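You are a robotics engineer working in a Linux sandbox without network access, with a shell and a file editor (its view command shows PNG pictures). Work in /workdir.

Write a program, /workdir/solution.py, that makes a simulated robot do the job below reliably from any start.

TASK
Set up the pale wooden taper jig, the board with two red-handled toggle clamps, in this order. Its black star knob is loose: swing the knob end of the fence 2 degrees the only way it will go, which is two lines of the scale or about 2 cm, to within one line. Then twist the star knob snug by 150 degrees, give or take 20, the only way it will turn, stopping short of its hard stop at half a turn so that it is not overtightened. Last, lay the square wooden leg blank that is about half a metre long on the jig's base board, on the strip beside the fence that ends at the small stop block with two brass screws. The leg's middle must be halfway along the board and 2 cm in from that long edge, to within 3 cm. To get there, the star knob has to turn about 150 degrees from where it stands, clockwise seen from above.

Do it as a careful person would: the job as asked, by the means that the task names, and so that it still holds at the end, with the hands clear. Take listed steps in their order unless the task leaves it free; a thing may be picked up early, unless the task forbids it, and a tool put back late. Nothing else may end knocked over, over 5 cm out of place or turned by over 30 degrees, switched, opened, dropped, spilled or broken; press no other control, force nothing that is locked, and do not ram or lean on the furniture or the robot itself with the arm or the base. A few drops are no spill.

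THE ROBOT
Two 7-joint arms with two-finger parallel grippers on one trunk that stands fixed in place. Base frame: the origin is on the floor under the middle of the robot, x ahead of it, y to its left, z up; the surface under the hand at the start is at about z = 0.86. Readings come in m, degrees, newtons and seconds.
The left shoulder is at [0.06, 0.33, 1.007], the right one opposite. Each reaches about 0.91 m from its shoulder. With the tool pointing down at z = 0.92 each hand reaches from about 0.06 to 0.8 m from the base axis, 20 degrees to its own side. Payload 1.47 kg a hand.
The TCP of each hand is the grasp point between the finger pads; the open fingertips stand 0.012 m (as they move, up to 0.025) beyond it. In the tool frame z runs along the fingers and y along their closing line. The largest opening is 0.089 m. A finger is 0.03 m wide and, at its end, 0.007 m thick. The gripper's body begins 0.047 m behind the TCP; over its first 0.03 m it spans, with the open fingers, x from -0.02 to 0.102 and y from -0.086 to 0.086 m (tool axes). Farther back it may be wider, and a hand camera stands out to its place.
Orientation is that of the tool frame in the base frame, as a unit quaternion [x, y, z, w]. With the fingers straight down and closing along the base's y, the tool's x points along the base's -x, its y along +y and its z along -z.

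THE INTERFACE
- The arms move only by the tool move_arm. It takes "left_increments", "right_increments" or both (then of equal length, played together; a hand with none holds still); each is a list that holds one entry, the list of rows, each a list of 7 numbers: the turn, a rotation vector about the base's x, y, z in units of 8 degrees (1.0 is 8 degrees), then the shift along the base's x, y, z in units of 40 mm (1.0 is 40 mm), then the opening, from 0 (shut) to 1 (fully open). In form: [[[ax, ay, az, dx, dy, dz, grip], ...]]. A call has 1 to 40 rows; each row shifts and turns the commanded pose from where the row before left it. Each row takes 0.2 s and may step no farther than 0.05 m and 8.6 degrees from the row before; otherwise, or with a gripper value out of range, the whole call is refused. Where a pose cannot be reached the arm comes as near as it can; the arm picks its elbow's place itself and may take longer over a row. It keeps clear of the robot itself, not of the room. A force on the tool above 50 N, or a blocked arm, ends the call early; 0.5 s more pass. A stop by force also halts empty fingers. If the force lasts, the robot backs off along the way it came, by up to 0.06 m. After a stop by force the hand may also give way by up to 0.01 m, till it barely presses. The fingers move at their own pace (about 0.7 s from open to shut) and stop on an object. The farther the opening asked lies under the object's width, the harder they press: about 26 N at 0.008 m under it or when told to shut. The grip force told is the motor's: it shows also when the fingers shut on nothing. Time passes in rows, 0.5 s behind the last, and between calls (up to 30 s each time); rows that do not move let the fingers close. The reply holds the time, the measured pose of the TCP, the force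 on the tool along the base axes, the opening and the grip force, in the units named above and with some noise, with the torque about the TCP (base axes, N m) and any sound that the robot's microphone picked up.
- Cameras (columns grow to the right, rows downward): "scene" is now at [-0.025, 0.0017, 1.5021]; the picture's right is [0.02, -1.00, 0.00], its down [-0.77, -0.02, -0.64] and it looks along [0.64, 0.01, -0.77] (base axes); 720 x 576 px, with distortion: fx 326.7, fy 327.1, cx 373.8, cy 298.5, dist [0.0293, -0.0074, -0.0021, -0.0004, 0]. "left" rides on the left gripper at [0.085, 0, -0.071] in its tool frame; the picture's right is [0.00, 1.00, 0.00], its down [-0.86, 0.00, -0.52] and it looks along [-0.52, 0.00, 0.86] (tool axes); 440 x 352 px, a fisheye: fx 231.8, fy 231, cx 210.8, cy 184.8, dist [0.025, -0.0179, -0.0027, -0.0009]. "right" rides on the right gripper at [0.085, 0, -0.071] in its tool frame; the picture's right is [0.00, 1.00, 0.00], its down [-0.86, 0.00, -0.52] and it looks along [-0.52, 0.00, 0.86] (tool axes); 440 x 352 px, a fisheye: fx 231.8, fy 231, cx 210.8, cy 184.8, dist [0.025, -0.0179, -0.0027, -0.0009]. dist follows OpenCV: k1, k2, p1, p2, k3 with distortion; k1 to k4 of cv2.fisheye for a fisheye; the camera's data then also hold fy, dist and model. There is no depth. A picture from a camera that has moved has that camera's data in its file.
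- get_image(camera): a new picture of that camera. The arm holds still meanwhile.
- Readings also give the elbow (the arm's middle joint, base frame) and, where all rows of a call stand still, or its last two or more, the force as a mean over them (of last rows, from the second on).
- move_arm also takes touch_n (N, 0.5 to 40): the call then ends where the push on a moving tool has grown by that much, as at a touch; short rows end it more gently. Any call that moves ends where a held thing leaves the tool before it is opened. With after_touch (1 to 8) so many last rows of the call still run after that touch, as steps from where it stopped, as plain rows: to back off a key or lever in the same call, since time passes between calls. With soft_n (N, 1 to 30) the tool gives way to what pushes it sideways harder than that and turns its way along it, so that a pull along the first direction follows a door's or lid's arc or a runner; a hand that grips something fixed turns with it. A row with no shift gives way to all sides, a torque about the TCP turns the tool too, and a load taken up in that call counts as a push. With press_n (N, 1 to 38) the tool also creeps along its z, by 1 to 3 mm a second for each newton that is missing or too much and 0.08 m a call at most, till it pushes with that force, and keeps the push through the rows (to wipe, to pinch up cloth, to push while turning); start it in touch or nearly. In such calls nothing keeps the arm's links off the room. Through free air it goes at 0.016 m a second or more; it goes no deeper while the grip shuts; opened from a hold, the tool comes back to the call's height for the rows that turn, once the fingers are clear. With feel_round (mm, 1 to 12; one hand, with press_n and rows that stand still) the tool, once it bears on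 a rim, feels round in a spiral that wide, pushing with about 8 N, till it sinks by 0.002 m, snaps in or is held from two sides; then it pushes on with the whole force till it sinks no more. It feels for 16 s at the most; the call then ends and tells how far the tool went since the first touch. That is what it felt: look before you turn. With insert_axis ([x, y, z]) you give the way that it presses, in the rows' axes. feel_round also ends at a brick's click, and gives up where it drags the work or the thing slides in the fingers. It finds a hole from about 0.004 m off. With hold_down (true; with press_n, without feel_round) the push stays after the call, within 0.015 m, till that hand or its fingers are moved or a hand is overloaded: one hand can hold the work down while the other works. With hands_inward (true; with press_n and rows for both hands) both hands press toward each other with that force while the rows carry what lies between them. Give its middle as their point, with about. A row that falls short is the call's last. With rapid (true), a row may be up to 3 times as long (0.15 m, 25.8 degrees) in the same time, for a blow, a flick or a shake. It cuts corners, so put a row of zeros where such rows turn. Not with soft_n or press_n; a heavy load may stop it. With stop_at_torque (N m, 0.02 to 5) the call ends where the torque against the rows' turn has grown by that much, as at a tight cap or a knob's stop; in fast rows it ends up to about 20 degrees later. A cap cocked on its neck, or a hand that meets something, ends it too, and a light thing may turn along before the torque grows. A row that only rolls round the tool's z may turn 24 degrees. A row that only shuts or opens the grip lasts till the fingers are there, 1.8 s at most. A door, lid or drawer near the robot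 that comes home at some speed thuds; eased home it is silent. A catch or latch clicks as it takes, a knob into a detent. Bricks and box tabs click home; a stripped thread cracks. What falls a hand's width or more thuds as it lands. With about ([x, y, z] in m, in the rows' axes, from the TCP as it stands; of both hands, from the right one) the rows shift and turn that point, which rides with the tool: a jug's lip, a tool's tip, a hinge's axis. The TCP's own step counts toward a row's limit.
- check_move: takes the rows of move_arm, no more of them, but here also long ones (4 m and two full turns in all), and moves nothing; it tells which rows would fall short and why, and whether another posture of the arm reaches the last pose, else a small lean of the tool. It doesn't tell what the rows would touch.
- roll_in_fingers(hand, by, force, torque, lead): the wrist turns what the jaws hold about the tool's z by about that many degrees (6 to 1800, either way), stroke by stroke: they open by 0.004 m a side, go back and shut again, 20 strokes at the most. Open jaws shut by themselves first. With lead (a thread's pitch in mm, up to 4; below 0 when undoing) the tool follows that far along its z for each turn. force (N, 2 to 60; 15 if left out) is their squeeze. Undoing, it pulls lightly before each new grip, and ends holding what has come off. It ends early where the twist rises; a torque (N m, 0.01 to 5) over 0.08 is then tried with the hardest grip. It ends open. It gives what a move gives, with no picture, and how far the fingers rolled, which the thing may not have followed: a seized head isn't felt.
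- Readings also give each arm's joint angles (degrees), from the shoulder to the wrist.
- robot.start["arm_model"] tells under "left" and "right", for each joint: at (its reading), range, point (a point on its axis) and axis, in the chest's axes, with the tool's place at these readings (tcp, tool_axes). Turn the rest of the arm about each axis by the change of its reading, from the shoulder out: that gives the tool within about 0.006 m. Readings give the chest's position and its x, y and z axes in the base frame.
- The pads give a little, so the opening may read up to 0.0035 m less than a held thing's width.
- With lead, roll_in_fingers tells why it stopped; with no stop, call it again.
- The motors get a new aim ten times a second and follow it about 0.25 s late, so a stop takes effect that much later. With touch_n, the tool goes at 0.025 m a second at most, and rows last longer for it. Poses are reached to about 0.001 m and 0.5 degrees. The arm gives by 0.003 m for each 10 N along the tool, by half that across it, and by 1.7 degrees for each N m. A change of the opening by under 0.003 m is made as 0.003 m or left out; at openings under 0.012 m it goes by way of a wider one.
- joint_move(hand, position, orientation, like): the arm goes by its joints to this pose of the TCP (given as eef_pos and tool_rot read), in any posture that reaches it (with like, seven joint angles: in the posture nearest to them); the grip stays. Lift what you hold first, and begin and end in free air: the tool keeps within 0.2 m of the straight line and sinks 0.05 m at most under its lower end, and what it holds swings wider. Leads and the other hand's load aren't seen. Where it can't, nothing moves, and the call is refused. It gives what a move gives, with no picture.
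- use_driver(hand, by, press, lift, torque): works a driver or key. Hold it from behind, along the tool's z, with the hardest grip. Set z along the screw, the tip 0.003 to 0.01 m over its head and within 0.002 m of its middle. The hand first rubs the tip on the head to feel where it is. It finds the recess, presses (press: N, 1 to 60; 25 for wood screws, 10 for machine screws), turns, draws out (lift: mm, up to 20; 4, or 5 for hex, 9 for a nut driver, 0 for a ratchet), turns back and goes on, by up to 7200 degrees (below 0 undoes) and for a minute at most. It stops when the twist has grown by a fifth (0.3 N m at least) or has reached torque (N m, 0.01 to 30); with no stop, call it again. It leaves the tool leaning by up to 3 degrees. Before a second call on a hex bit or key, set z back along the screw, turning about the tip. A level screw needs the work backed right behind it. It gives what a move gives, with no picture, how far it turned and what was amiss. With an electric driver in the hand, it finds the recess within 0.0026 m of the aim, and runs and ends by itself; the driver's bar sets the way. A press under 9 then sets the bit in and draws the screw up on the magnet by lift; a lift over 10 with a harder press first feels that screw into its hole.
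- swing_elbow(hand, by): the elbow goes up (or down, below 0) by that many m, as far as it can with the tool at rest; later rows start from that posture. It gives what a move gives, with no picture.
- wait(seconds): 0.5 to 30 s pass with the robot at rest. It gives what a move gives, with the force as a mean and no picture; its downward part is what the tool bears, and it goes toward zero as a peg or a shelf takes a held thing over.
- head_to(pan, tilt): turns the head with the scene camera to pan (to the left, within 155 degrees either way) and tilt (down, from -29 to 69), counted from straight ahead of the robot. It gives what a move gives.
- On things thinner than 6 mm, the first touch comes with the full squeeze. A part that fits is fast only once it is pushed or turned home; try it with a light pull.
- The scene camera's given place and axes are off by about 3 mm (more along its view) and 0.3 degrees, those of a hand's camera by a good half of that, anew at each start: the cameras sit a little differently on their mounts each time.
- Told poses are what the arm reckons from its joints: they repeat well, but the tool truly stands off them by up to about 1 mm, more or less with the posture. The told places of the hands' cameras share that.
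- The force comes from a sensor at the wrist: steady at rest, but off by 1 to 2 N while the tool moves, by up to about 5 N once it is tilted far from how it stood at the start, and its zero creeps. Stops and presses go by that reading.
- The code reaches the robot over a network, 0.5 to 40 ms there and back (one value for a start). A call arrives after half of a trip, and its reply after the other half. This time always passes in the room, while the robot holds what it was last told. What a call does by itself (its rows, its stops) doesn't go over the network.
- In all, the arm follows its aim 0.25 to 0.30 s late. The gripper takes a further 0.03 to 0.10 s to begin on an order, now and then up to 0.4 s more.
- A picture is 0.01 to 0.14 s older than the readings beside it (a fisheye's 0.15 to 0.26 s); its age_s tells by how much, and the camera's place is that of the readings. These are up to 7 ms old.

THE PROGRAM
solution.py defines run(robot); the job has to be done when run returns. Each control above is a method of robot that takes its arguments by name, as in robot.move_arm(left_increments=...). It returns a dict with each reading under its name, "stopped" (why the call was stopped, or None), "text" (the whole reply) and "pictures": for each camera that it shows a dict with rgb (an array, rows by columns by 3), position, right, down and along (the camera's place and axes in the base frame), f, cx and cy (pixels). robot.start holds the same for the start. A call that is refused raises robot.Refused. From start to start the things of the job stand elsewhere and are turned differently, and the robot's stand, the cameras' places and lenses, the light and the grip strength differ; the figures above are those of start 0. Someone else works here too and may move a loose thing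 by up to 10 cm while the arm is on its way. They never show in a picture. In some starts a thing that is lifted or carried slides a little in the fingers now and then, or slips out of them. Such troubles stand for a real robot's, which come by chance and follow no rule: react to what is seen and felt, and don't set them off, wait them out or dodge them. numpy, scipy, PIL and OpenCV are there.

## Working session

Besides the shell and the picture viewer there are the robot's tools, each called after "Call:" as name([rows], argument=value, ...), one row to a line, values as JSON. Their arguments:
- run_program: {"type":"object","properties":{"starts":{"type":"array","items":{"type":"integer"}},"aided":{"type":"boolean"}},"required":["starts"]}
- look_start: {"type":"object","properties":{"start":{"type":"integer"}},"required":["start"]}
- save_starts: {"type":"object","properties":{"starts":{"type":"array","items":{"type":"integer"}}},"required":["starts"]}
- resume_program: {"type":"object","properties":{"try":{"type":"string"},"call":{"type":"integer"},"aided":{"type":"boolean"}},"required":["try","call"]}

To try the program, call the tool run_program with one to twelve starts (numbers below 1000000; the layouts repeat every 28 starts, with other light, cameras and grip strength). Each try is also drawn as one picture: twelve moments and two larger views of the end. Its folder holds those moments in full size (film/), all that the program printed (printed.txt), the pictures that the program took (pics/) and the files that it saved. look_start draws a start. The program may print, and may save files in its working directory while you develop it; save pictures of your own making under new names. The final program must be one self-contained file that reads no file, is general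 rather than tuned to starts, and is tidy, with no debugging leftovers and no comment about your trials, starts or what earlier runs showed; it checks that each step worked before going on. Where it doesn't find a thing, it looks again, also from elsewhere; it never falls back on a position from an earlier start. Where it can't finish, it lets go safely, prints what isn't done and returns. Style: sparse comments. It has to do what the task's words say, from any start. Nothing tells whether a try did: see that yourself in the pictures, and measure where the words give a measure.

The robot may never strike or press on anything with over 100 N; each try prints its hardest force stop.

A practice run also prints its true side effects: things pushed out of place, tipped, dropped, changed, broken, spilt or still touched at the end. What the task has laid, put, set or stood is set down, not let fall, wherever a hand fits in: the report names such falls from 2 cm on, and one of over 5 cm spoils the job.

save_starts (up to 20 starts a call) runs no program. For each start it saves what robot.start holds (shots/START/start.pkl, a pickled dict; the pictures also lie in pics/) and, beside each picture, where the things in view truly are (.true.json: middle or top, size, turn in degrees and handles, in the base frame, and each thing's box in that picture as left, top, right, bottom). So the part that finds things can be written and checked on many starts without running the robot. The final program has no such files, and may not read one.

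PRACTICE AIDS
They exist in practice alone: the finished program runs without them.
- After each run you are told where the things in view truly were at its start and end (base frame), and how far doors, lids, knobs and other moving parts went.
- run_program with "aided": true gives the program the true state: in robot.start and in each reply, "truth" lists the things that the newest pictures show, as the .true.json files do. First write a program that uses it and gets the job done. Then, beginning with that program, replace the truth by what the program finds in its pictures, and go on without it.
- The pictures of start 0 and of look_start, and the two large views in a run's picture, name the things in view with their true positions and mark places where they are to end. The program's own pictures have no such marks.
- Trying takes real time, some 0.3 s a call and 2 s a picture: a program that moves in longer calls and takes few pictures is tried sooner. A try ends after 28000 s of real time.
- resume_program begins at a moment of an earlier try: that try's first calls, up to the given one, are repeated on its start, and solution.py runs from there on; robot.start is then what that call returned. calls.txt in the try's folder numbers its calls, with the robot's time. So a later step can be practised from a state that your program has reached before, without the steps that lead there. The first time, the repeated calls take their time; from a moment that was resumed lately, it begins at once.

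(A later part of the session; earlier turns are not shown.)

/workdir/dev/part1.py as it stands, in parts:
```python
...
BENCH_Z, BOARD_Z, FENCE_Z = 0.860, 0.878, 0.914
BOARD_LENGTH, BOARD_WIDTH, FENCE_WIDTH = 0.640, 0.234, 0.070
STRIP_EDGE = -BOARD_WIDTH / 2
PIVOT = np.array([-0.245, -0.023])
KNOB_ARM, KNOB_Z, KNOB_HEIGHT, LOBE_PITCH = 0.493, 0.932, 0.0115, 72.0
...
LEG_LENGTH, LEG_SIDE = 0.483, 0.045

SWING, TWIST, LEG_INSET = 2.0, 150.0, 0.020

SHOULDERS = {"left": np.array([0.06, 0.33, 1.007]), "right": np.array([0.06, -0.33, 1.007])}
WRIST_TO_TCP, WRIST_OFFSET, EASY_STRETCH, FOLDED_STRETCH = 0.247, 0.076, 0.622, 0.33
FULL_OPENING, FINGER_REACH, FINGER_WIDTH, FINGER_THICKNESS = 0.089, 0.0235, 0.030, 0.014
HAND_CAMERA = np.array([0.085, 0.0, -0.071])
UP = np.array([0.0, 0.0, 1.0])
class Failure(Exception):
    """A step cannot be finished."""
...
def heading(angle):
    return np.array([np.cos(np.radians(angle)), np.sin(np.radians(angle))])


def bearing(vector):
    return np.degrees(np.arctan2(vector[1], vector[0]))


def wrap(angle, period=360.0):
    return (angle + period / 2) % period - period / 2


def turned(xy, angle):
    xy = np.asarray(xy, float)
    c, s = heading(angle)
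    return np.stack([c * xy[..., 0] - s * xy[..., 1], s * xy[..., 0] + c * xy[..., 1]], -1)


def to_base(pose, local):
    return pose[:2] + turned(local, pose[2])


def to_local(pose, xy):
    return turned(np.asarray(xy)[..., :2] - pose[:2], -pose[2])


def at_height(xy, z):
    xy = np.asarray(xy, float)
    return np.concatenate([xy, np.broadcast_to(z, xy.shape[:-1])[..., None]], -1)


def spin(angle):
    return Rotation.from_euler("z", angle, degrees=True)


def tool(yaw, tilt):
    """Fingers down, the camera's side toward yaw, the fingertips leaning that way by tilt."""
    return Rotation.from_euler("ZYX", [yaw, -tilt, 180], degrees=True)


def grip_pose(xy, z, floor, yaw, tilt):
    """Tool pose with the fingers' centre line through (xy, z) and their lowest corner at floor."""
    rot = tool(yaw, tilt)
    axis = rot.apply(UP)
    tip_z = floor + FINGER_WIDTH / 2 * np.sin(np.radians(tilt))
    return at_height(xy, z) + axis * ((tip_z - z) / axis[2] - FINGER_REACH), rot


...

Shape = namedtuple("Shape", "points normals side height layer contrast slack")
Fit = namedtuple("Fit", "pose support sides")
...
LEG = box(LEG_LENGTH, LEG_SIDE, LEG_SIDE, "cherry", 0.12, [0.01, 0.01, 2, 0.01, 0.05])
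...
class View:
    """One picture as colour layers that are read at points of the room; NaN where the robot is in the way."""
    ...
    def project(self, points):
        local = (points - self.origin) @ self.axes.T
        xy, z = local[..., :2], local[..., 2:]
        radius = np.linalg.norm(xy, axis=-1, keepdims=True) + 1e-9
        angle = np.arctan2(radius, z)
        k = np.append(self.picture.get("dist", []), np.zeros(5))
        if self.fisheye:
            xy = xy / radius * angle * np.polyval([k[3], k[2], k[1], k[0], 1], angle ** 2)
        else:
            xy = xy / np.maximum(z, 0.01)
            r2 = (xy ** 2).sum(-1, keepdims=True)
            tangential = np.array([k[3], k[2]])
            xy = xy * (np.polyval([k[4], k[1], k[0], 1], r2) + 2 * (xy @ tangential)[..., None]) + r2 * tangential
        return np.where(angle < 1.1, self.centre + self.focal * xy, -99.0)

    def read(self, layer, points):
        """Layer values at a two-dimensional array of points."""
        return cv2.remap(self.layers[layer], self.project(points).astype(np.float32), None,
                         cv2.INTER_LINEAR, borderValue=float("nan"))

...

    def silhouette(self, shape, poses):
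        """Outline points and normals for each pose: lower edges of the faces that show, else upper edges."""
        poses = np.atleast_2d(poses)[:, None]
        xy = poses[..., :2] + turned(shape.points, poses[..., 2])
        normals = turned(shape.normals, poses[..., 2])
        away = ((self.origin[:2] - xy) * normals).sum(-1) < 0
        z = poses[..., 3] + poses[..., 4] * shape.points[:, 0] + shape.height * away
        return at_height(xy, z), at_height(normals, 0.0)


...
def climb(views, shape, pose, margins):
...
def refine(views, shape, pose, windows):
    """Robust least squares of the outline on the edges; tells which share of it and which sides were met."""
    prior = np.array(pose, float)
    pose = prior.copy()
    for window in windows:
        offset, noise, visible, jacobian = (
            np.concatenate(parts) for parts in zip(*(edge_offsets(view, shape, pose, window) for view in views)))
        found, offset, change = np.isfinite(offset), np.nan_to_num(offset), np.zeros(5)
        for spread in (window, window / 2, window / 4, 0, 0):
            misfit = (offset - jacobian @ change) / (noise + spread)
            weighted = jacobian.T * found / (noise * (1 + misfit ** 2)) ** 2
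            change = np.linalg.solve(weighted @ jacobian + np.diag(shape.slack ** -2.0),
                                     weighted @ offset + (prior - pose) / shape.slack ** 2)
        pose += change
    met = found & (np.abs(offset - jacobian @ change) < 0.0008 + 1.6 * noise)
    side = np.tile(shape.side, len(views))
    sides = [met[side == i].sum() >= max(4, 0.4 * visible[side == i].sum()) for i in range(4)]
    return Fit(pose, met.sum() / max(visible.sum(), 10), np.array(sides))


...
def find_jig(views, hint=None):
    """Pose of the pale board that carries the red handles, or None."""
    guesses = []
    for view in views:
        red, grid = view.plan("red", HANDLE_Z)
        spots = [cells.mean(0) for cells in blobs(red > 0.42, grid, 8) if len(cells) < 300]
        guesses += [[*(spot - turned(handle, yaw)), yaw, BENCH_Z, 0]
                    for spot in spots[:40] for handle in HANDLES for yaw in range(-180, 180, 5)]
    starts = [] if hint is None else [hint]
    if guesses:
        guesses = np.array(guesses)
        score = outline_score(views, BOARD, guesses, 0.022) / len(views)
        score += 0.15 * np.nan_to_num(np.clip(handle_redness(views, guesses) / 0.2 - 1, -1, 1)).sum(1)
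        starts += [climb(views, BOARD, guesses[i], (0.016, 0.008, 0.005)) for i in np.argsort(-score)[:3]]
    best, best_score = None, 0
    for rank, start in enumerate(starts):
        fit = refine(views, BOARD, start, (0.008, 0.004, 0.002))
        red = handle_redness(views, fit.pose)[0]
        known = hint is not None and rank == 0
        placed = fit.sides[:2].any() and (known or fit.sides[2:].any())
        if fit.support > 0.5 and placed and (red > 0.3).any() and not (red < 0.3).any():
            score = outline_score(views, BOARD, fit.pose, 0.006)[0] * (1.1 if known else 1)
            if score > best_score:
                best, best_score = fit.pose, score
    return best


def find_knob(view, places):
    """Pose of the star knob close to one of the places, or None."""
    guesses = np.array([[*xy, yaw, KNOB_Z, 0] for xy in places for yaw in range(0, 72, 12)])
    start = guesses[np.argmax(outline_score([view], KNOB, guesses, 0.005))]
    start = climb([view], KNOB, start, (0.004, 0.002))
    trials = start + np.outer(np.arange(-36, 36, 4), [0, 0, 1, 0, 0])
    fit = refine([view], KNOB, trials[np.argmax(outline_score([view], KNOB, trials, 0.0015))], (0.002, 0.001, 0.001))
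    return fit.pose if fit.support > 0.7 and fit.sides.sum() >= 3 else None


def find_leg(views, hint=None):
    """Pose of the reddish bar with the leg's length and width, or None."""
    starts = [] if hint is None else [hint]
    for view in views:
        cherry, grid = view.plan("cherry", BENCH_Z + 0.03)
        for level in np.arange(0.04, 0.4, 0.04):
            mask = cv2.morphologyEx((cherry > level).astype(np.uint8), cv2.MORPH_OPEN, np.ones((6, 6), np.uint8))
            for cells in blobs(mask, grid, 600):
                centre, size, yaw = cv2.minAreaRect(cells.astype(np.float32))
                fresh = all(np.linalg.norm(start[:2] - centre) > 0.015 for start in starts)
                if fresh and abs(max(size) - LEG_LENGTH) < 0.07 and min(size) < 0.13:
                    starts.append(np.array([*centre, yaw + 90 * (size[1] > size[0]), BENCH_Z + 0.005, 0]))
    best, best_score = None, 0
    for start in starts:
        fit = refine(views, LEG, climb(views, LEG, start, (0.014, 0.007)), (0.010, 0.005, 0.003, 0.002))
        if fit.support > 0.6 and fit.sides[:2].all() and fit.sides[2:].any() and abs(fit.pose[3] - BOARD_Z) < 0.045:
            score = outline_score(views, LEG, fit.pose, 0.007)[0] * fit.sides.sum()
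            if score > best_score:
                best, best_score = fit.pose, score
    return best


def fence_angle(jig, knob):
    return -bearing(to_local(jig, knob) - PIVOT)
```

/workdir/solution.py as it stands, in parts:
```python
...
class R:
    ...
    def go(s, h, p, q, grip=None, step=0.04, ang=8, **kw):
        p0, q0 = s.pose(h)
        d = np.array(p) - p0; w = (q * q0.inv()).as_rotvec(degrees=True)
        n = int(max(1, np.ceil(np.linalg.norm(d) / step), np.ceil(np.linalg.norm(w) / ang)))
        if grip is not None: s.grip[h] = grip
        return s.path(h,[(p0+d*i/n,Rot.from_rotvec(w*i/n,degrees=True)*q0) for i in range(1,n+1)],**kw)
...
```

```bash
cd /workdir; python3 - <<'E'
s=open('dev/part1.py').read()
s=s.replace('''    sides = [met[side == i].sum() >= max(4, 0.4 * visible[side == i].sum()) for i in range(4)]
    return Fit(pose, met.sum() / max(visible.sum(), 10), np.array(sides))
''','''    hits, seen = np.bincount(side, met), np.bincount(side, visible)
    sides = np.where(hits >= np.maximum(4, 0.4 * seen), 1, np.where(seen >= 8, -1, 0))
    return Fit(pose, hits.sum() / max(seen.sum(), 10), sides)
''')
s=s.replace('''"""Robust least squares of the outline on the edges; tells which share of it and which sides were met."""''',
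'''"""Robust least squares of the outline on the edges. Each side is met (1), missed (-1) or hidden (0)."""''')
s=s.replace("placed = fit.sides[:2].any() and (known or fit.sides[2:].any())","placed = fit.sides[:2].max() > 0 and (known or fit.sides[2:].max() > 0)")
s=s.replace("fit.support > 0.7 and fit.sides.sum() >= 3","fit.support > 0.7 and fit.sides.sum() >= 2")
s=s.replace('''    for start in starts:
        fit = refine(views, LEG, climb(views, LEG, start, (0.014, 0.007)), (0.010, 0.005, 0.003, 0.002))
        if fit.support > 0.6 and fit.sides[:2].all() and fit.sides[2:].any() and abs(fit.pose[3] - BOARD_Z) < 0.045:
''','''    for rank, start in enumerate(starts):
        known = hint is not None and rank == 0
        start = start if known else climb(views, LEG, start, (0.014, 0.007))
        fit = refine(views, LEG, start, (0.012, 0.006, 0.003, 0.002))
        outlined = fit.sides[:2].sum() == 2 and fit.sides[2:].sum() >= (0 if known else 1)
        if fit.support > 0.6 and outlined and abs(fit.pose[3] - BOARD_Z) < 0.045:
''')
s=s.replace('''    def silhouette(self, shape, poses):''','''    def cover(self, leg):
        """Hides the leg from the search for the board's edges."""
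        half = LEG_SIDE / 2
        rings = [[[*to_base(leg, [along, across]), leg[3] + leg[4] * along + up]
                  for across in (-half, half) for up in (0, LEG_SIDE)]
                 for along in np.linspace(-LEG_LENGTH / 2, LEG_LENGTH / 2, 25)]
        pixels = self.project(np.array(rings))
        for piece in np.concatenate([pixels[:-1], pixels[1:]], 1):
            if (piece != OUTSIDE).all():
                cv2.fillConvexPoly(self.layers["pine"], cv2.convexHull(piece.round().astype(np.int32)), float("nan"))

    def silhouette(self, shape, poses):''')
s=s.replace("self.focal * xy, -99.0)","self.focal * xy, OUTSIDE)")
s=s.replace('''Shape = namedtuple(''','''OUTSIDE = -99.0
Shape = namedtuple(''')
s=s.replace('''WRIST_TO_TCP, WRIST_OFFSET, EASY_STRETCH, FOLDED_STRETCH = 0.247, 0.076, 0.622, 0.33''','''WRIST_TO_TCP, WRIST_OFFSET, MAX_STRETCH, MIN_STRETCH = 0.247, 0.076, 0.634, 0.33''')
s=s.replace('''SWING, TWIST, LEG_INSET = 2.0, 150.0, 0.020
''','''SWING, TWIST, LEG_INSET = 2.0, 150.0, 0.020
MAX_STROKE = 54.0
CARRY_Z, CLEAR_Z, HOVER = BOARD_Z + 0.014, 1.04, 0.055
''')
open('dev/part1.py','w').write(s)
E
cat > dev/part2.py <<'E'


def pointing(leg, yaw):
    """The same leg pose, counted from the end that lies toward yaw."""
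    flipped = abs(wrap(leg[2] - yaw)) > 90
    return np.array([leg[0], leg[1], yaw + wrap(leg[2] - yaw, 180), leg[3], -leg[4] if flipped else leg[4]])


def leg_frame(leg):
    return at_height(leg[:2], leg[3]), Rotation.from_euler("ZY", [np.radians(leg[2]), -np.arctan(leg[4])])


# ---------------------------------------------------------------- arms

class Arm:
    def __init__(self, robot, readings, side):
        self.robot, self.readings, self.side = robot, readings, side
        self.sign = 1 if side == "left" else -1
        self.shoulder = SHOULDERS[side]
        self.opening = FULL_OPENING
        self.pos, self.rot = self.measured()

    def measured(self):
        return np.array(self.readings[self.side + "_eef_pos"]), Rotation.from_quat(self.readings[self.side + "_tool_rot"])

    def holds(self, width):
        return abs(self.readings[self.side + "_width"] - width) < 0.005

    def direction(self, xy):
        return bearing(xy[:2] - self.shoulder[:2])

    def stretch(self, pos, rot):
        """Distance from shoulder to wrist that a tool pose needs."""
        axis = rot.apply(UP)
        flange = pos - WRIST_TO_TCP * axis - self.shoulder
        return np.hypot(flange @ axis, np.linalg.norm(np.cross(flange, axis)) - WRIST_OFFSET)

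    def drawn_in(self, pos, rot):
        """The pose, shifted toward the shoulder until it is in reach."""
        while self.stretch(pos, rot) > MAX_STRETCH and np.linalg.norm((pos - self.shoulder)[:2]) > 0.2:
            pos = pos - at_height(0.004 * heading(self.direction(pos)), 0.0)
        return pos, rot

    def follow(self, poses, **stops):
        """Goes through the poses; tells whether it got to the last one without being stopped."""
        poses = poses + poses[-1:]
        for first in range(0, len(poses), 40):
            rows, pos, rot = [], self.pos, self.rot
            for next_pos, next_rot in poses[first:first + 40]:
                turn = (next_rot * rot.inv()).as_rotvec(degrees=True)
                rows.append([*(turn / 8).tolist(), *((next_pos - pos) / 0.04).tolist(), float(self.opening / FULL_OPENING)])
                pos, rot = next_pos, next_rot
            reply = self.robot.move_arm(**{self.side + "_increments": [rows]}, **stops)
            self.readings.update(reply)
            real_pos, real_rot = self.measured()
            if reply["stopped"] or np.linalg.norm(real_pos - pos) > 0.005 or (real_rot * rot.inv()).magnitude() > 0.05:
                self.pos, self.rot = real_pos, real_rot
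                return False
            self.pos, self.rot = pos, rot
        return True

    def line(self, pos, rot, pace=0.03, **stops):
        turn = (rot * self.rot.inv()).as_rotvec()
        count = int(max(np.linalg.norm(pos - self.pos), 0.26 * np.linalg.norm(turn)) / pace) + 1
        return self.follow([(self.pos + (pos - self.pos) * t, Rotation.from_rotvec(turn * t) * self.rot)
                            for t in np.linspace(0, 1, count + 1)[1:]], **stops)

    def feel(self, pos, rot, force=4.0):
        """A slow straight move that ends at a touch."""
        return self.line(pos, rot, pace=0.005, touch_n=force)

    def swivel(self, xy, angle, count, **stops):
        centre = at_height(xy, 0.0)
        return self.follow([(centre + spin(a).apply(self.pos - centre), spin(a) * self.rot)
                            for a in np.linspace(0, angle, count + 1)[1:]], **stops)

    def jaws(self, opening, shift=0.0):
        self.opening = min(opening, FULL_OPENING)
        self.follow([(self.pos + shift, self.rot)] * 2)

    def rise(self, z=CLEAR_Z):
        if self.pos[2] < CLEAR_Z - HOVER:
            self.line(self.pos + HOVER * UP, self.rot, pace=0.012)
        if self.pos[2] < z - 0.005:
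            self.line(*self.drawn_in(at_height(self.pos[:2], z), self.rot))

    def hover(self, pos, rot):
        """Comes down to just above a grip pose."""
        self.line(*self.drawn_in(at_height(pos[:2], CLEAR_Z), rot))
        return self.feel(pos + HOVER * UP, rot)

    def station(self, direction, distance):
        """Takes a plain posture, high above the bench, that points in the direction."""
        self.rise(1.17)
        pos, rot = at_height(self.shoulder[:2] + distance * heading(direction), 1.21), tool(direction, 20)
        try:
            self.readings.update(self.robot.joint_move(
                hand=self.side, position=pos.tolist(), orientation=rot.as_quat().tolist(),
                like=[float(-self.sign * direction), 0, 0, 95, 0, 80, 0]))
            self.pos, self.rot = self.measured()
        except self.robot.Refused:
            self.line(pos, self.rot)


class Load:
    """How the leg sits in a hand."""

    def __init__(self, arm, leg):
        pos, rot = leg_frame(leg)
        self.arm, self.offset, self.turn = arm, rot.inv().apply(arm.pos - pos), rot.inv() * arm.rot

    def hand_pose(self, leg):
        pos, rot = leg_frame(leg)
        return pos + rot.apply(self.offset), rot * self.turn

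    def leg_pose(self):
        rot = self.arm.rot * self.turn.inv()
        pos, axis = self.arm.pos - rot.apply(self.offset), rot.apply([1, 0, 0])
        return np.array([pos[0], pos[1], bearing(axis), pos[2], axis[2]])

    def overlap(self):
        """How far the fingertips reach down the leg's sides."""
        return LEG_SIDE - (self.offset + self.turn.apply(FINGER_REACH * UP))[2]


# ---------------------------------------------------------------- the job

class Job:
    def __init__(self, robot):
        self.robot, self.readings = robot, dict(robot.start)
        self.arms = [Arm(robot, self.readings, side) for side in SHOULDERS]
        self.ahead = self.readings["head pan, tilt"][0]
        self.working = self.load = self.jig = self.leg = None
        self.fence = self.twist = 0.0
        self.first_fence = self.first_lobe = None

    # ---- looking

    def view(self, camera):
        return View(self.robot.get_image(camera=camera)["pictures"][camera], self.readings)

    def face(self, pan):
        self.readings.update(self.robot.head_to(pan=float(np.clip(pan, -150, 150)), tilt=46.0))

    def park(self, arm):
        arm.station(arm.sign * np.clip(70 + arm.sign * self.ahead, 55, 115), 0.5)
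        if arm is self.working:
            self.working = None

    def use(self, arm, xy):
        if self.working not in (None, arm):
            self.park(self.working)
        if self.working is None:
            arm.station(arm.direction(xy), 0.45)
            self.working = arm

    def overview(self, arm, xy, yaw, height):
        """A picture from the hand's camera straight above a place."""
        self.use(arm, xy)
        arm.rise()
        for tilt in (33, 25, 15, 5):
            rot = tool(yaw, tilt)
            pos = at_height(xy, height) - rot.apply(HAND_CAMERA)
            if arm.stretch(pos, rot) > MIN_STRETCH:
                break
        arm.opening = FULL_OPENING
        if not arm.line(*arm.drawn_in(pos, rot)):
            arm.station(arm.direction(xy), 0.45)
            arm.line(*arm.drawn_in(pos, rot))
        return self.view(arm.side)

    def outlooks(self):
        """Pictures from ever more places: the head first, then each hand."""
        if self.working:
            self.park(self.working)
        for pan in (0, 35, -35, 0):
            self.face(self.ahead + pan)
            yield self.view("scene")
        for turn in (0, -40, 40):
            for arm in sorted(self.arms, key=lambda a: -a.sign * self.ahead):
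                direction = np.clip(self.ahead + turn - 20 * arm.sign, -60, 60)
                yield self.overview(arm, arm.shoulder[:2] + 0.5 * heading(direction), direction, 1.32)

    def search(self, find, name):
        for view in self.outlooks():
            pose = find([view])
            if pose is not None:
                return pose
        raise Failure(f"the {name} is nowhere to be seen")

    def search_jig(self):
        self.jig = self.search(find_jig, "taper jig")
        self.ahead = bearing(self.jig)
        self.face(self.ahead)

    # ---- fence and knob

    def knob_place(self, fence):
        return to_base(self.jig, PIVOT + KNOB_ARM * heading(-fence))

    def look_at_knob(self):
        """Measures the fence's angle and the knob's twist; gives the arm that serves the knob, and its pose."""
        for attempt in range(5):
            place = self.knob_place(self.fence)
            arm = min(self.arms, key=lambda a: np.linalg.norm(place - a.shoulder[:2]) - 0.02 * (a is self.working))
            view = self.overview(arm, place, self.jig[2] + 90 + 12 * wrap(attempt, 3).round(), 1.15 + 0.01 * attempt)
            jig = find_jig([view], self.jig)
            if jig is None:
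                self.search_jig()
                continue
            self.jig = jig
            knob = find_knob(view, [self.knob_place(angle) for angle in np.arange(-0.5, 6, 0.5)])
            if knob is None or np.linalg.norm(knob[:2] - place) > 0.03:
                continue
            self.fence = fence_angle(jig, knob)
            lobe = knob[2] - jig[2] + self.fence
            if self.first_fence is None:
                self.first_fence, self.first_lobe = self.fence, lobe
            self.twist += wrap(self.first_lobe - lobe - self.twist, LOBE_PITCH)
            return arm, knob
        raise Failure("the star knob is not to be seen")

    def take_knob(self, arm, knob, stroke):
        """Grips the knob with one pad on a lobe, ready for a clockwise stroke; gives its axis, or None."""
        yaw = arm.direction(knob) + stroke / 2
        yaw += wrap(knob[2] + 90 - yaw, LOBE_PITCH / 2)
        yaws = (yaw - np.copysign(MAX_STROKE, stroke), yaw)

        def grip(xy, yaw, tilt):
            return grip_pose(xy, KNOB_Z + KNOB_HEIGHT / 2, FENCE_Z + 0.006, yaw, tilt)

        for tilt in range(20, 50, 3):
            poses = [grip(knob[:2], y, tilt) for y in yaws]
            if max(arm.stretch(pos + HOVER * UP, rot) for pos, rot in poses) < MAX_STRETCH:
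                break
        arm.opening = 0.064
        sightings = []
        for pos, rot in poses:
            arrived = arm.line(pos + HOVER * UP, rot) if sightings else arm.hover(pos, rot)
            seen = find_knob(self.view(arm.side), [knob[:2]]) if arrived else None
            if seen is None or np.linalg.norm(seen[:2] - knob[:2]) > 0.008:
                return None
            sightings.append(complex(*seen[:2]))
        # The camera's mounting error turns with the hand, so two sightings cancel it.
        first, second = np.exp(1j * np.radians(yaws))
        axis = sightings[1] - second * (sightings[1] - sightings[0]) / (second - first)
        axis = np.array([axis.real, axis.imag])
        lobe = min((yaw - 90, yaw + 90), key=lambda a: abs(wrap(a - knob[2], LOBE_PITCH)))
        if not arm.feel(*grip(axis + 0.0017 * heading(lobe), yaw, tilt)):
            return None
        arm.jaws(0.0)
        if not arm.holds(0.040):
            arm.jaws(0.064)
            return None
        return axis

    def swing_fence(self):
        for _ in range(7):
            arm, knob = self.look_at_knob()
            missing = self.first_fence + SWING - self.fence
            if abs(missing) < 0.25:
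                return
            if self.take_knob(arm, knob, 0.0) is not None:
                arm.swivel(to_base(self.jig, PIVOT), -missing, 8, touch_n=12.0)
                arm.jaws(0.064)
                self.fence += missing
        raise Failure("the fence does not come to its line")

    def twist_knob(self, goal):
        """Twists in strokes shorter than a lobe's pitch, so that a picture tells how far each one went."""
        for _ in range(9):
            arm, knob = self.look_at_knob()
            missing = goal - self.twist
            if abs(missing) < 6:
                return
            stroke = missing / np.ceil(abs(missing) / MAX_STROKE)
            axis = self.take_knob(arm, knob, stroke)
            if axis is not None:
                before = arm.rot
                arm.swivel(axis, -stroke, 12, stop_at_torque=1.2)
                self.twist -= 0.7 * (arm.rot * before.inv()).as_rotvec(degrees=True)[2]
                arm.jaws(0.064)
        raise Failure("the star knob does not turn far enough")

    def snug_knob(self):
        for _ in range(2):
            self.twist_knob(TWIST)
            if abs(self.fence - self.first_fence - SWING) < 0.7:
                return
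            self.twist_knob(8.0)
            self.swing_fence()
        raise Failure("the fence does not stay at its line")

    # ---- leg

    def fence_face(self, along):
        """Where the fence's near face is, across the board."""
        return PIVOT[1] - FENCE_WIDTH / 2 - (along - PIVOT[0]) * np.tan(np.radians(self.fence))

    def leg_at(self, across, z):
        """Leg pose halfway along the board, parallel to the fence."""
        return np.array([*to_base(self.jig, [0.0, across]), self.jig[2] - self.fence, z, 0.0])

    def leg_on_strip(self):
        along, across = to_local(self.jig, self.leg)
        return (abs(along) < 0.1 and STRIP_EDGE + 0.003 < across < self.fence_face(along) - 0.015
                and abs(self.leg[3] - BOARD_Z) < 0.014)

    def leg_miss(self):
        return np.abs(to_local(self.jig, self.leg) - [0.0, STRIP_EDGE + LEG_INSET])

    def leg_grip(self):
        """Arm, turn from the leg's yaw and tilt that serve best both where the leg lies and where it goes."""
        choices = []
        for arm in self.arms:
            for turn in (0, 180):
                for tilt in range(15, 45, 5):
                    stretch, wrist = [], []
                    for leg in (self.leg, self.leg_at(STRIP_EDGE + LEG_INSET, BOARD_Z)):
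                        pos, rot = grip_pose(leg[:2], leg[3] + LEG_SIDE, leg[3] + LEG_SIDE + 0.04, leg[2] + turn, tilt)
                        stretch.append(arm.stretch(pos, rot))
                        wrist.append(abs(wrap(leg[2] + turn - arm.direction(leg))))
                    cost = (tilt + 30 * max(stretch) + 0.1 * max(wrist) - 5 * (arm is self.working)
                            + 3000 * max(0, max(stretch) - MAX_STRETCH) + 100 * max(0, MIN_STRETCH - min(stretch)))
                    choices.append((cost, arm, turn, tilt))
        return min(choices, key=lambda choice: choice[0])[1:]

    def sight(self, views, leg):
        """Finds leg and jig afresh; tells whether both were seen."""
        leg = find_leg(views, leg)
        if leg is None:
            return False
        self.leg = pointing(leg, self.jig[2])
        for view in views:
            view.cover(leg)
        jig = find_jig(views, self.jig)
        if jig is not None:
            self.jig = jig
        return jig is not None

    def look_at_leg(self):
        for attempt in range(5):
            if self.leg is None:
                self.leg = pointing(self.search(find_leg, "leg blank"), self.jig[2])
                self.face(self.ahead)
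            expected = self.leg
            place = expected[:2] + turned([0.0, 0.03 * (attempt % 2)], expected[2])
            views = [self.overview(self.leg_grip()[0], place, expected[2] + 90, 1.22), self.view("scene")]
            if not self.sight(views, expected):
                if attempt:
                    self.search_jig()
                    self.leg = None
            elif np.linalg.norm(self.leg[:2] - expected[:2]) < 0.05:
                return
        raise Failure("the leg blank and the jig are not to be seen together")

    def take_leg(self, floor, far_room):
        """Grips the leg's middle, the fingertips down to floor and the far pad within far_room of it."""
        arm, turn, tilt = self.leg_grip()
        self.use(arm, self.leg)
        before, near_room = self.leg, 0.037
        far_room = min(far_room, near_room)
        arm.opening = near_room + far_room

        def grip(leg):
            xy = to_base(leg, [0.0, (far_room - near_room) / 2])
            return grip_pose(xy, (floor + leg[3] + LEG_SIDE) / 2, floor, leg[2] + turn, tilt)

        pos, rot = grip(before)
        lift = max(before[3] + LEG_SIDE + 0.025 - floor, 0.035)
        if not arm.hover(pos + (lift - HOVER) * UP, rot):
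            return False
        jig = self.jig
        if not self.sight([self.view(arm.side), self.view("scene")], before):
            return False
        moved = to_local(before, self.leg)
        if (np.abs(moved) > [0.02, 0.008]).any() or np.linalg.norm(self.jig[:2] - jig[:2]) > 0.015:
            return False
        self.leg[:2] = to_base(before, [0.0, moved[1]])
        if not arm.feel(*grip(self.leg)):
            return False
        arm.jaws(0.0)
        if not arm.holds(LEG_SIDE):
            arm.jaws(near_room + far_room)
            return False
        self.leg[:2] += turned([0.0, to_local(self.leg, arm.pos)[1]], self.leg[2])
        self.load = Load(arm, self.leg)
        return True

    def sight_load(self):
        """Measures how the leg sits in the hand now; tells whether it is still held well."""
        arm = self.load.arm
        if not arm.holds(LEG_SIDE) or not self.sight([self.view(arm.side), self.view("scene")], self.load.leg_pose()):
            return False
        load = Load(arm, self.leg)
        if load.overlap() < 0.012 or abs(load.offset[0]) > 0.06 or abs(load.offset[1]) > 0.01 or abs(self.leg[4]) > 0.12:
            return False
        self.load = load
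        return True

    def line_up(self):
        """Carries the leg, low over the bench, to its place in front of the strip."""
        arm = self.load.arm
        for _ in range(5):
            if not self.sight_load():
                return False
            goal = self.leg_at(STRIP_EDGE - 0.058, CARRY_Z)
            if (np.abs(self.leg - goal) < [0.008, 0.008, 1.5, 0.005, 0.02]).all():
                return True
            level = np.array([*self.leg[:3], CARRY_Z, 0.0])
            if not (np.abs(self.leg - level) < [1, 1, 1, 0.004, 0.015]).all():
                arm.line(*self.load.hand_pose(level), pace=0.008)
            ends = to_local(self.jig, to_base(level, [[-LEG_LENGTH / 2, LEG_SIDE / 2], [LEG_LENGTH / 2, LEG_SIDE / 2]]))
            close = ends[:, 1].max() - (STRIP_EDGE - 0.018)
            if close > 0:
                level[:2] -= close * heading(self.jig[2] + 90)
                arm.feel(*self.load.hand_pose(level), force=6.0)
            if arm.holds(LEG_SIDE):
                arm.line(*self.load.hand_pose(goal), pace=0.015)
        return False

    def bring_in(self):
        """Moves the leg over the strip, as far in as leaves the far finger room beside the fence."""
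        arm = self.load.arm
        for clearance in (0.003, 0.004, 0.005):
            if not self.line_up():
                return
            outside = arm.pos, arm.rot
            across = self.fence_face(0.0) - clearance - FINGER_THICKNESS - LEG_SIDE / 2
            pos, rot = self.load.hand_pose(self.leg_at(across, CARRY_Z))
            if arm.feel(pos, rot) or not arm.holds(LEG_SIDE):
                return
            if np.linalg.norm(arm.pos - pos) < 0.004:
                arm.line(arm.pos - at_height(0.002 * heading(self.jig[2] + 90), 0.0), rot)
                return
            arm.line(*outside, pace=0.012)

    def set_down(self):
        """Lowers the leg until something bears it, and lets go."""
        load, arm = self.load, self.load.arm
        outward = at_height(-heading(self.jig[2] + 90), 0.0)
        for _ in range(3):
            leg = load.leg_pose()
            ground = BOARD_Z if to_local(self.jig, leg)[1] > STRIP_EDGE - LEG_SIDE / 2 else BENCH_Z
            if not arm.holds(LEG_SIDE) or leg[3] < ground + 0.004:
                break
            arm.feel(arm.pos + (ground - 0.008 - leg[3]) * UP, arm.rot, force=5.0)
            if arm.holds(LEG_SIDE) and load.leg_pose()[3] >= ground + 0.004:
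                if not self.sight_load() or self.leg[3] < ground + 0.005:
                    break
                load = self.load
                arm.line(*load.hand_pose(self.leg * [1, 1, 1, 1, 0] + [*(0.0015 * outward[:2]), 0, 0, 0]), pace=0.005)
        self.leg, self.load = load.leg_pose(), None
        arm.jaws(LEG_SIDE + 0.0045, 0.001 * outward)
        arm.rise()

    def carry_leg(self):
        along, across = to_local(self.jig, self.leg)
        floor, far_room = BENCH_Z + 0.008, STRIP_EDGE - across - FINGER_THICKNESS - 0.003
        if far_room < LEG_SIDE / 2 + 0.006:
            floor, far_room = BOARD_Z + 0.004, self.fence_face(along) - across - FINGER_THICKNESS - 0.003
        if self.take_leg(floor, far_room):
            self.load.arm.line(*self.load.hand_pose(np.array([*self.leg[:3], CARRY_Z, 0.0])), pace=0.008)
            self.bring_in()
            self.set_down()

    def slide_leg(self):
        """Slides the leg home on the board, held by the rim that stands above the fence."""
        if self.take_leg(FENCE_Z + 0.002, 0.032):
            arm, goal = self.load.arm, self.leg_at(STRIP_EDGE + LEG_INSET, self.leg[3])
            goal[4] = self.leg[4]
            arm.feel(*self.load.hand_pose(goal), force=11.0)
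            self.leg, self.load = self.load.leg_pose(), None
            arm.jaws(0.06)
            arm.rise()

    def lay_leg(self):
        slides = 0
        for _ in range(12):
            self.look_at_leg()
            if not self.leg_on_strip():
                self.carry_leg()
            elif (self.leg_miss() < [0.012, 0.004]).all() or slides == 3:
                break
            else:
                self.slide_leg()
                slides += 1
        else:
            self.look_at_leg()
        if not self.leg_on_strip() or np.linalg.norm(self.leg_miss()) > 0.025:
            raise Failure("the leg blank does not come to lie at its place")

    # ---- start and end

    def prepare(self):
        for arm in self.arms:
            self.park(arm)
        self.search_jig()

    def clear_hands(self):
        if self.load:
            self.set_down()
        if self.working:
            if self.working.opening == 0:
                self.working.jaws(0.064)
            self.park(self.working)


def run(robot):
    job = Job(robot)
    steps = [("finding the jig", job.prepare), ("swinging the fence", job.swing_fence),
             ("snugging the star knob", job.snug_knob), ("laying the leg blank", job.lay_leg)]
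    try:
        while steps:
            steps[0][1]()
            steps.pop(0)
        along, across = to_local(job.jig, job.leg)
        print(f"Done: fence swung {job.fence - job.first_fence:.1f} degrees, knob twisted {job.twist:.0f} degrees, "
              f"leg {1000 * along:.0f} mm off halfway and {1000 * (across - STRIP_EDGE):.0f} mm in from the edge.")
    except (Failure, robot.Refused) as trouble:
        print(f"Not done: {', '.join(name for name, _ in steps)} ({trouble}).")
    try:
        job.clear_hands()
    except robot.Refused as trouble:
        print(f"Not done: clearing the hands ({trouble}).")
E
cat > dev/debug.py <<'E'


# ======== development logging ========
import pickle as _pk, functools as _ft
_LOG = []; _PICS = []; _T = {}
def _say(*a): _LOG.append(' '.join(str(x) for x in a))
def _r(x, n=4): return None if x is None else np.round(np.asarray(x, float), n).tolist()
class _Spy:
    def __init__(s, r):
        s._r = r; s.start = r.start; s.Refused = r.Refused; s.last = dict(r.start); s.n = 0; s._t(r.start)
    def _t(s, x):
        for t in x.get('truth', []): _T[t['name']] = t
    def __getattr__(s, name):
        def f(**k):
            s.n += 1
            try: x = getattr(s._r, name)(**k)
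            except s.Refused as e:
                _say(s.n, name, 'REFUSED', e); raise
            s._t(x)
            if name == 'get_image':
                _PICS.append((s.n, k['camera'], x['pictures'][k['camera']], {a: b for a, b in s.last.items() if a not in ('pictures', 'truth', 'arm_model', 'text')}, dict(_T)))
                _say(s.n, 'pic', k['camera'])
            else:
                s.last.update(x)
                h = k.get('hand') or ('left' if 'left_increments' in k else 'right')
                snd = [l for l in x['text'].split('\n') if 'sound' in l or 'heard' in l or 'short' in l]
                _say(s.n, name, h[0], 't', x.get('clock'), x.get(h + '_eef_pos'), 'F', x.get(h + '_wrist_force'), 'w', x.get(h + '_width'), [round(a) for a in x.get(h + '_joint angles', [])], {a: b for a, b in k.items() if a in ('touch_n', 'stop_at_torque')} or '', ('STOP ' + x['stopped'][:110]) if x['stopped'] else '', snd or '')
            return x
        return f
def _trace(name, truth):
    g = globals()[name]
    def w(*a, **k):
        p = g(*a, **k); t = _T.get(truth); e = ''
        if p is not None and t:
            e = 'ERR %s' % _r(1000 * (p[:2] - t['centre'][:2]), 1)
            if 'yaw' in t: e += ' yaw %.1f z %.1f' % (wrap(p[2] - t['yaw'], 180), 1000 * (p[3] - t['centre'][2] + t['size'][2] / 2))
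        _say('   ', name, _r(p), e); return p
    globals()[name] = w
_trace('find_jig', 'taper jig'); _trace('find_leg', 'footboard leg'); _trace('find_knob', 'star knob')
def _method(name):
    g = getattr(Job, name)
    def w(s, *a, **k):
        _say('>>', name)
        x = g(s, *a, **k)
        if name == 'look_at_knob': _say('   == fence %.2f twist %.1f' % (s.fence, s.twist), 'true', _T.get('jig fence', {}).get('now'), _T.get('star knob', {}).get('now'))
        elif name == 'look_at_leg': _say('   == leg local', _r(1000 * to_local(s.jig, s.leg) + [0, 117], 1), 'z', _r(s.leg[3]), 'yaw', _r(s.leg[2] - s.jig[2], 1), 'grip', [getattr(v, 'side', v) for v in s.leg_grip()])
        elif name == 'sight_load': _say('   == load', x, s.load and _r(1000 * s.load.offset, 1), s.load and _r(s.load.overlap()))
        else: _say('<<', name, _r(x) if x is not None else '')
        return x
    setattr(Job, name, w)
for _n in ('look_at_knob', 'take_knob', 'look_at_leg', 'take_leg', 'sight_load', 'line_up', 'bring_in', 'set_down', 'slide_leg', 'carry_leg', 'search_jig'): _method(_n)
_run = run
def run(robot):
    try: _run(_Spy(robot))
    finally:
        open('trace.txt', 'w').write('\n'.join(_LOG) + '\n')
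        _pk.dump([(n, c, {a: b for a, b in p.items()}, r, t) for n, c, p, r, t in _PICS], open('pics.pkl', 'wb'))
E
cat > dev/build.sh <<'E'
#!/bin/bash
cd /workdir
cat dev/part1.py dev/part2.py > dev/core.py
if [ "$1" = final ]; then cp dev/core.py solution.py; else cat dev/core.py $2 dev/debug.py > solution.py; fi
python3 -c "import ast;ast.parse(open('solution.py').read())"; python3 -m pyflakes dev/core.py 2>/dev/null; true
E
chmod +x dev/build.sh; dev/build.sh; df -h /workdir | tail -1
```

```text
/dev/vda        252G  1.5G   80G   2% /
```

Call:
run_program(starts=[6], aided=true)

```text
start 6: the program crashed; ended at 11 s after 6 calls; force stops 0; side effects: none; picture: runs/007_start6/film.png
truly, at the start (base frame, m): jig fence middle [0.769, -0.021, 0.897], turned to 0.0 degrees (shut 0.0, open 5.0); star knob middle [0.783, -0.265, 0.934], turned to 0.0 degrees (shut 180.0, open 0.0); footboard leg middle [0.605, 0.15, 0.882], turned -90.0 degrees; taper jig middle [0.792, -0.017, 0.884], turned -87.0 degrees; left toggle arm middle [0.74, 0.111, 0.965], turned to 87.2 degrees (shut -1.0, open 92.0)
truly, at the end (base frame, m): jig fence middle [0.769, -0.021, 0.897], turned to 0.0 degrees (shut 0.0, open 5.0); star knob middle [0.783, -0.265, 0.934], turned to 0.0 degrees (shut 180.0, open 0.0); footboard leg middle [0.605, 0.15, 0.882], turned -90.0 degrees; taper jig middle [0.792, -0.017, 0.884], turned -87.0 degrees
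truly, parts that move: jig fence turns from 0 (shut) to 5 (open) degrees: 0 at the start, 0 to 0 on the way, 0 at the end; star knob turns from 180 (shut) to 0 (open) degrees: 0 at the start, 0 to 0 on the way, 0 at the end; left toggle arm turns from -1 (shut) to 92 (open) degrees: 87.2 at the start, 87.2 to 87.2 on the way, 87.2 at the end
Traceback (most recent call last):
  File "solution.py", line 938, in run
    try: _run(_Spy(robot))
         ~~~~^^^^^^^^^^^^^
  File "solution.py", line 874, in run
    steps[0][1]()
    ~~~~~~~~~~~^^
  File "solution.py", line 618, in swing_fence
    arm, knob = self.look_at_knob()
                ~~~~~~~~~~~~~~~~~^^
  File "solution.py", line 928, in w
    x = g(s, *a, **k)
  File "solution.py", line 565, in look_at_knob
    view = self.overview(arm, place, self.jig[2] + 90 + 12 * wrap(attempt, 3).round(), 1.15 + 0.01 * attempt)
                                                             ^^^^^^^^^^^^^^^^^^^^^^
AttributeError: 'float' object has no attribute 'round'
```

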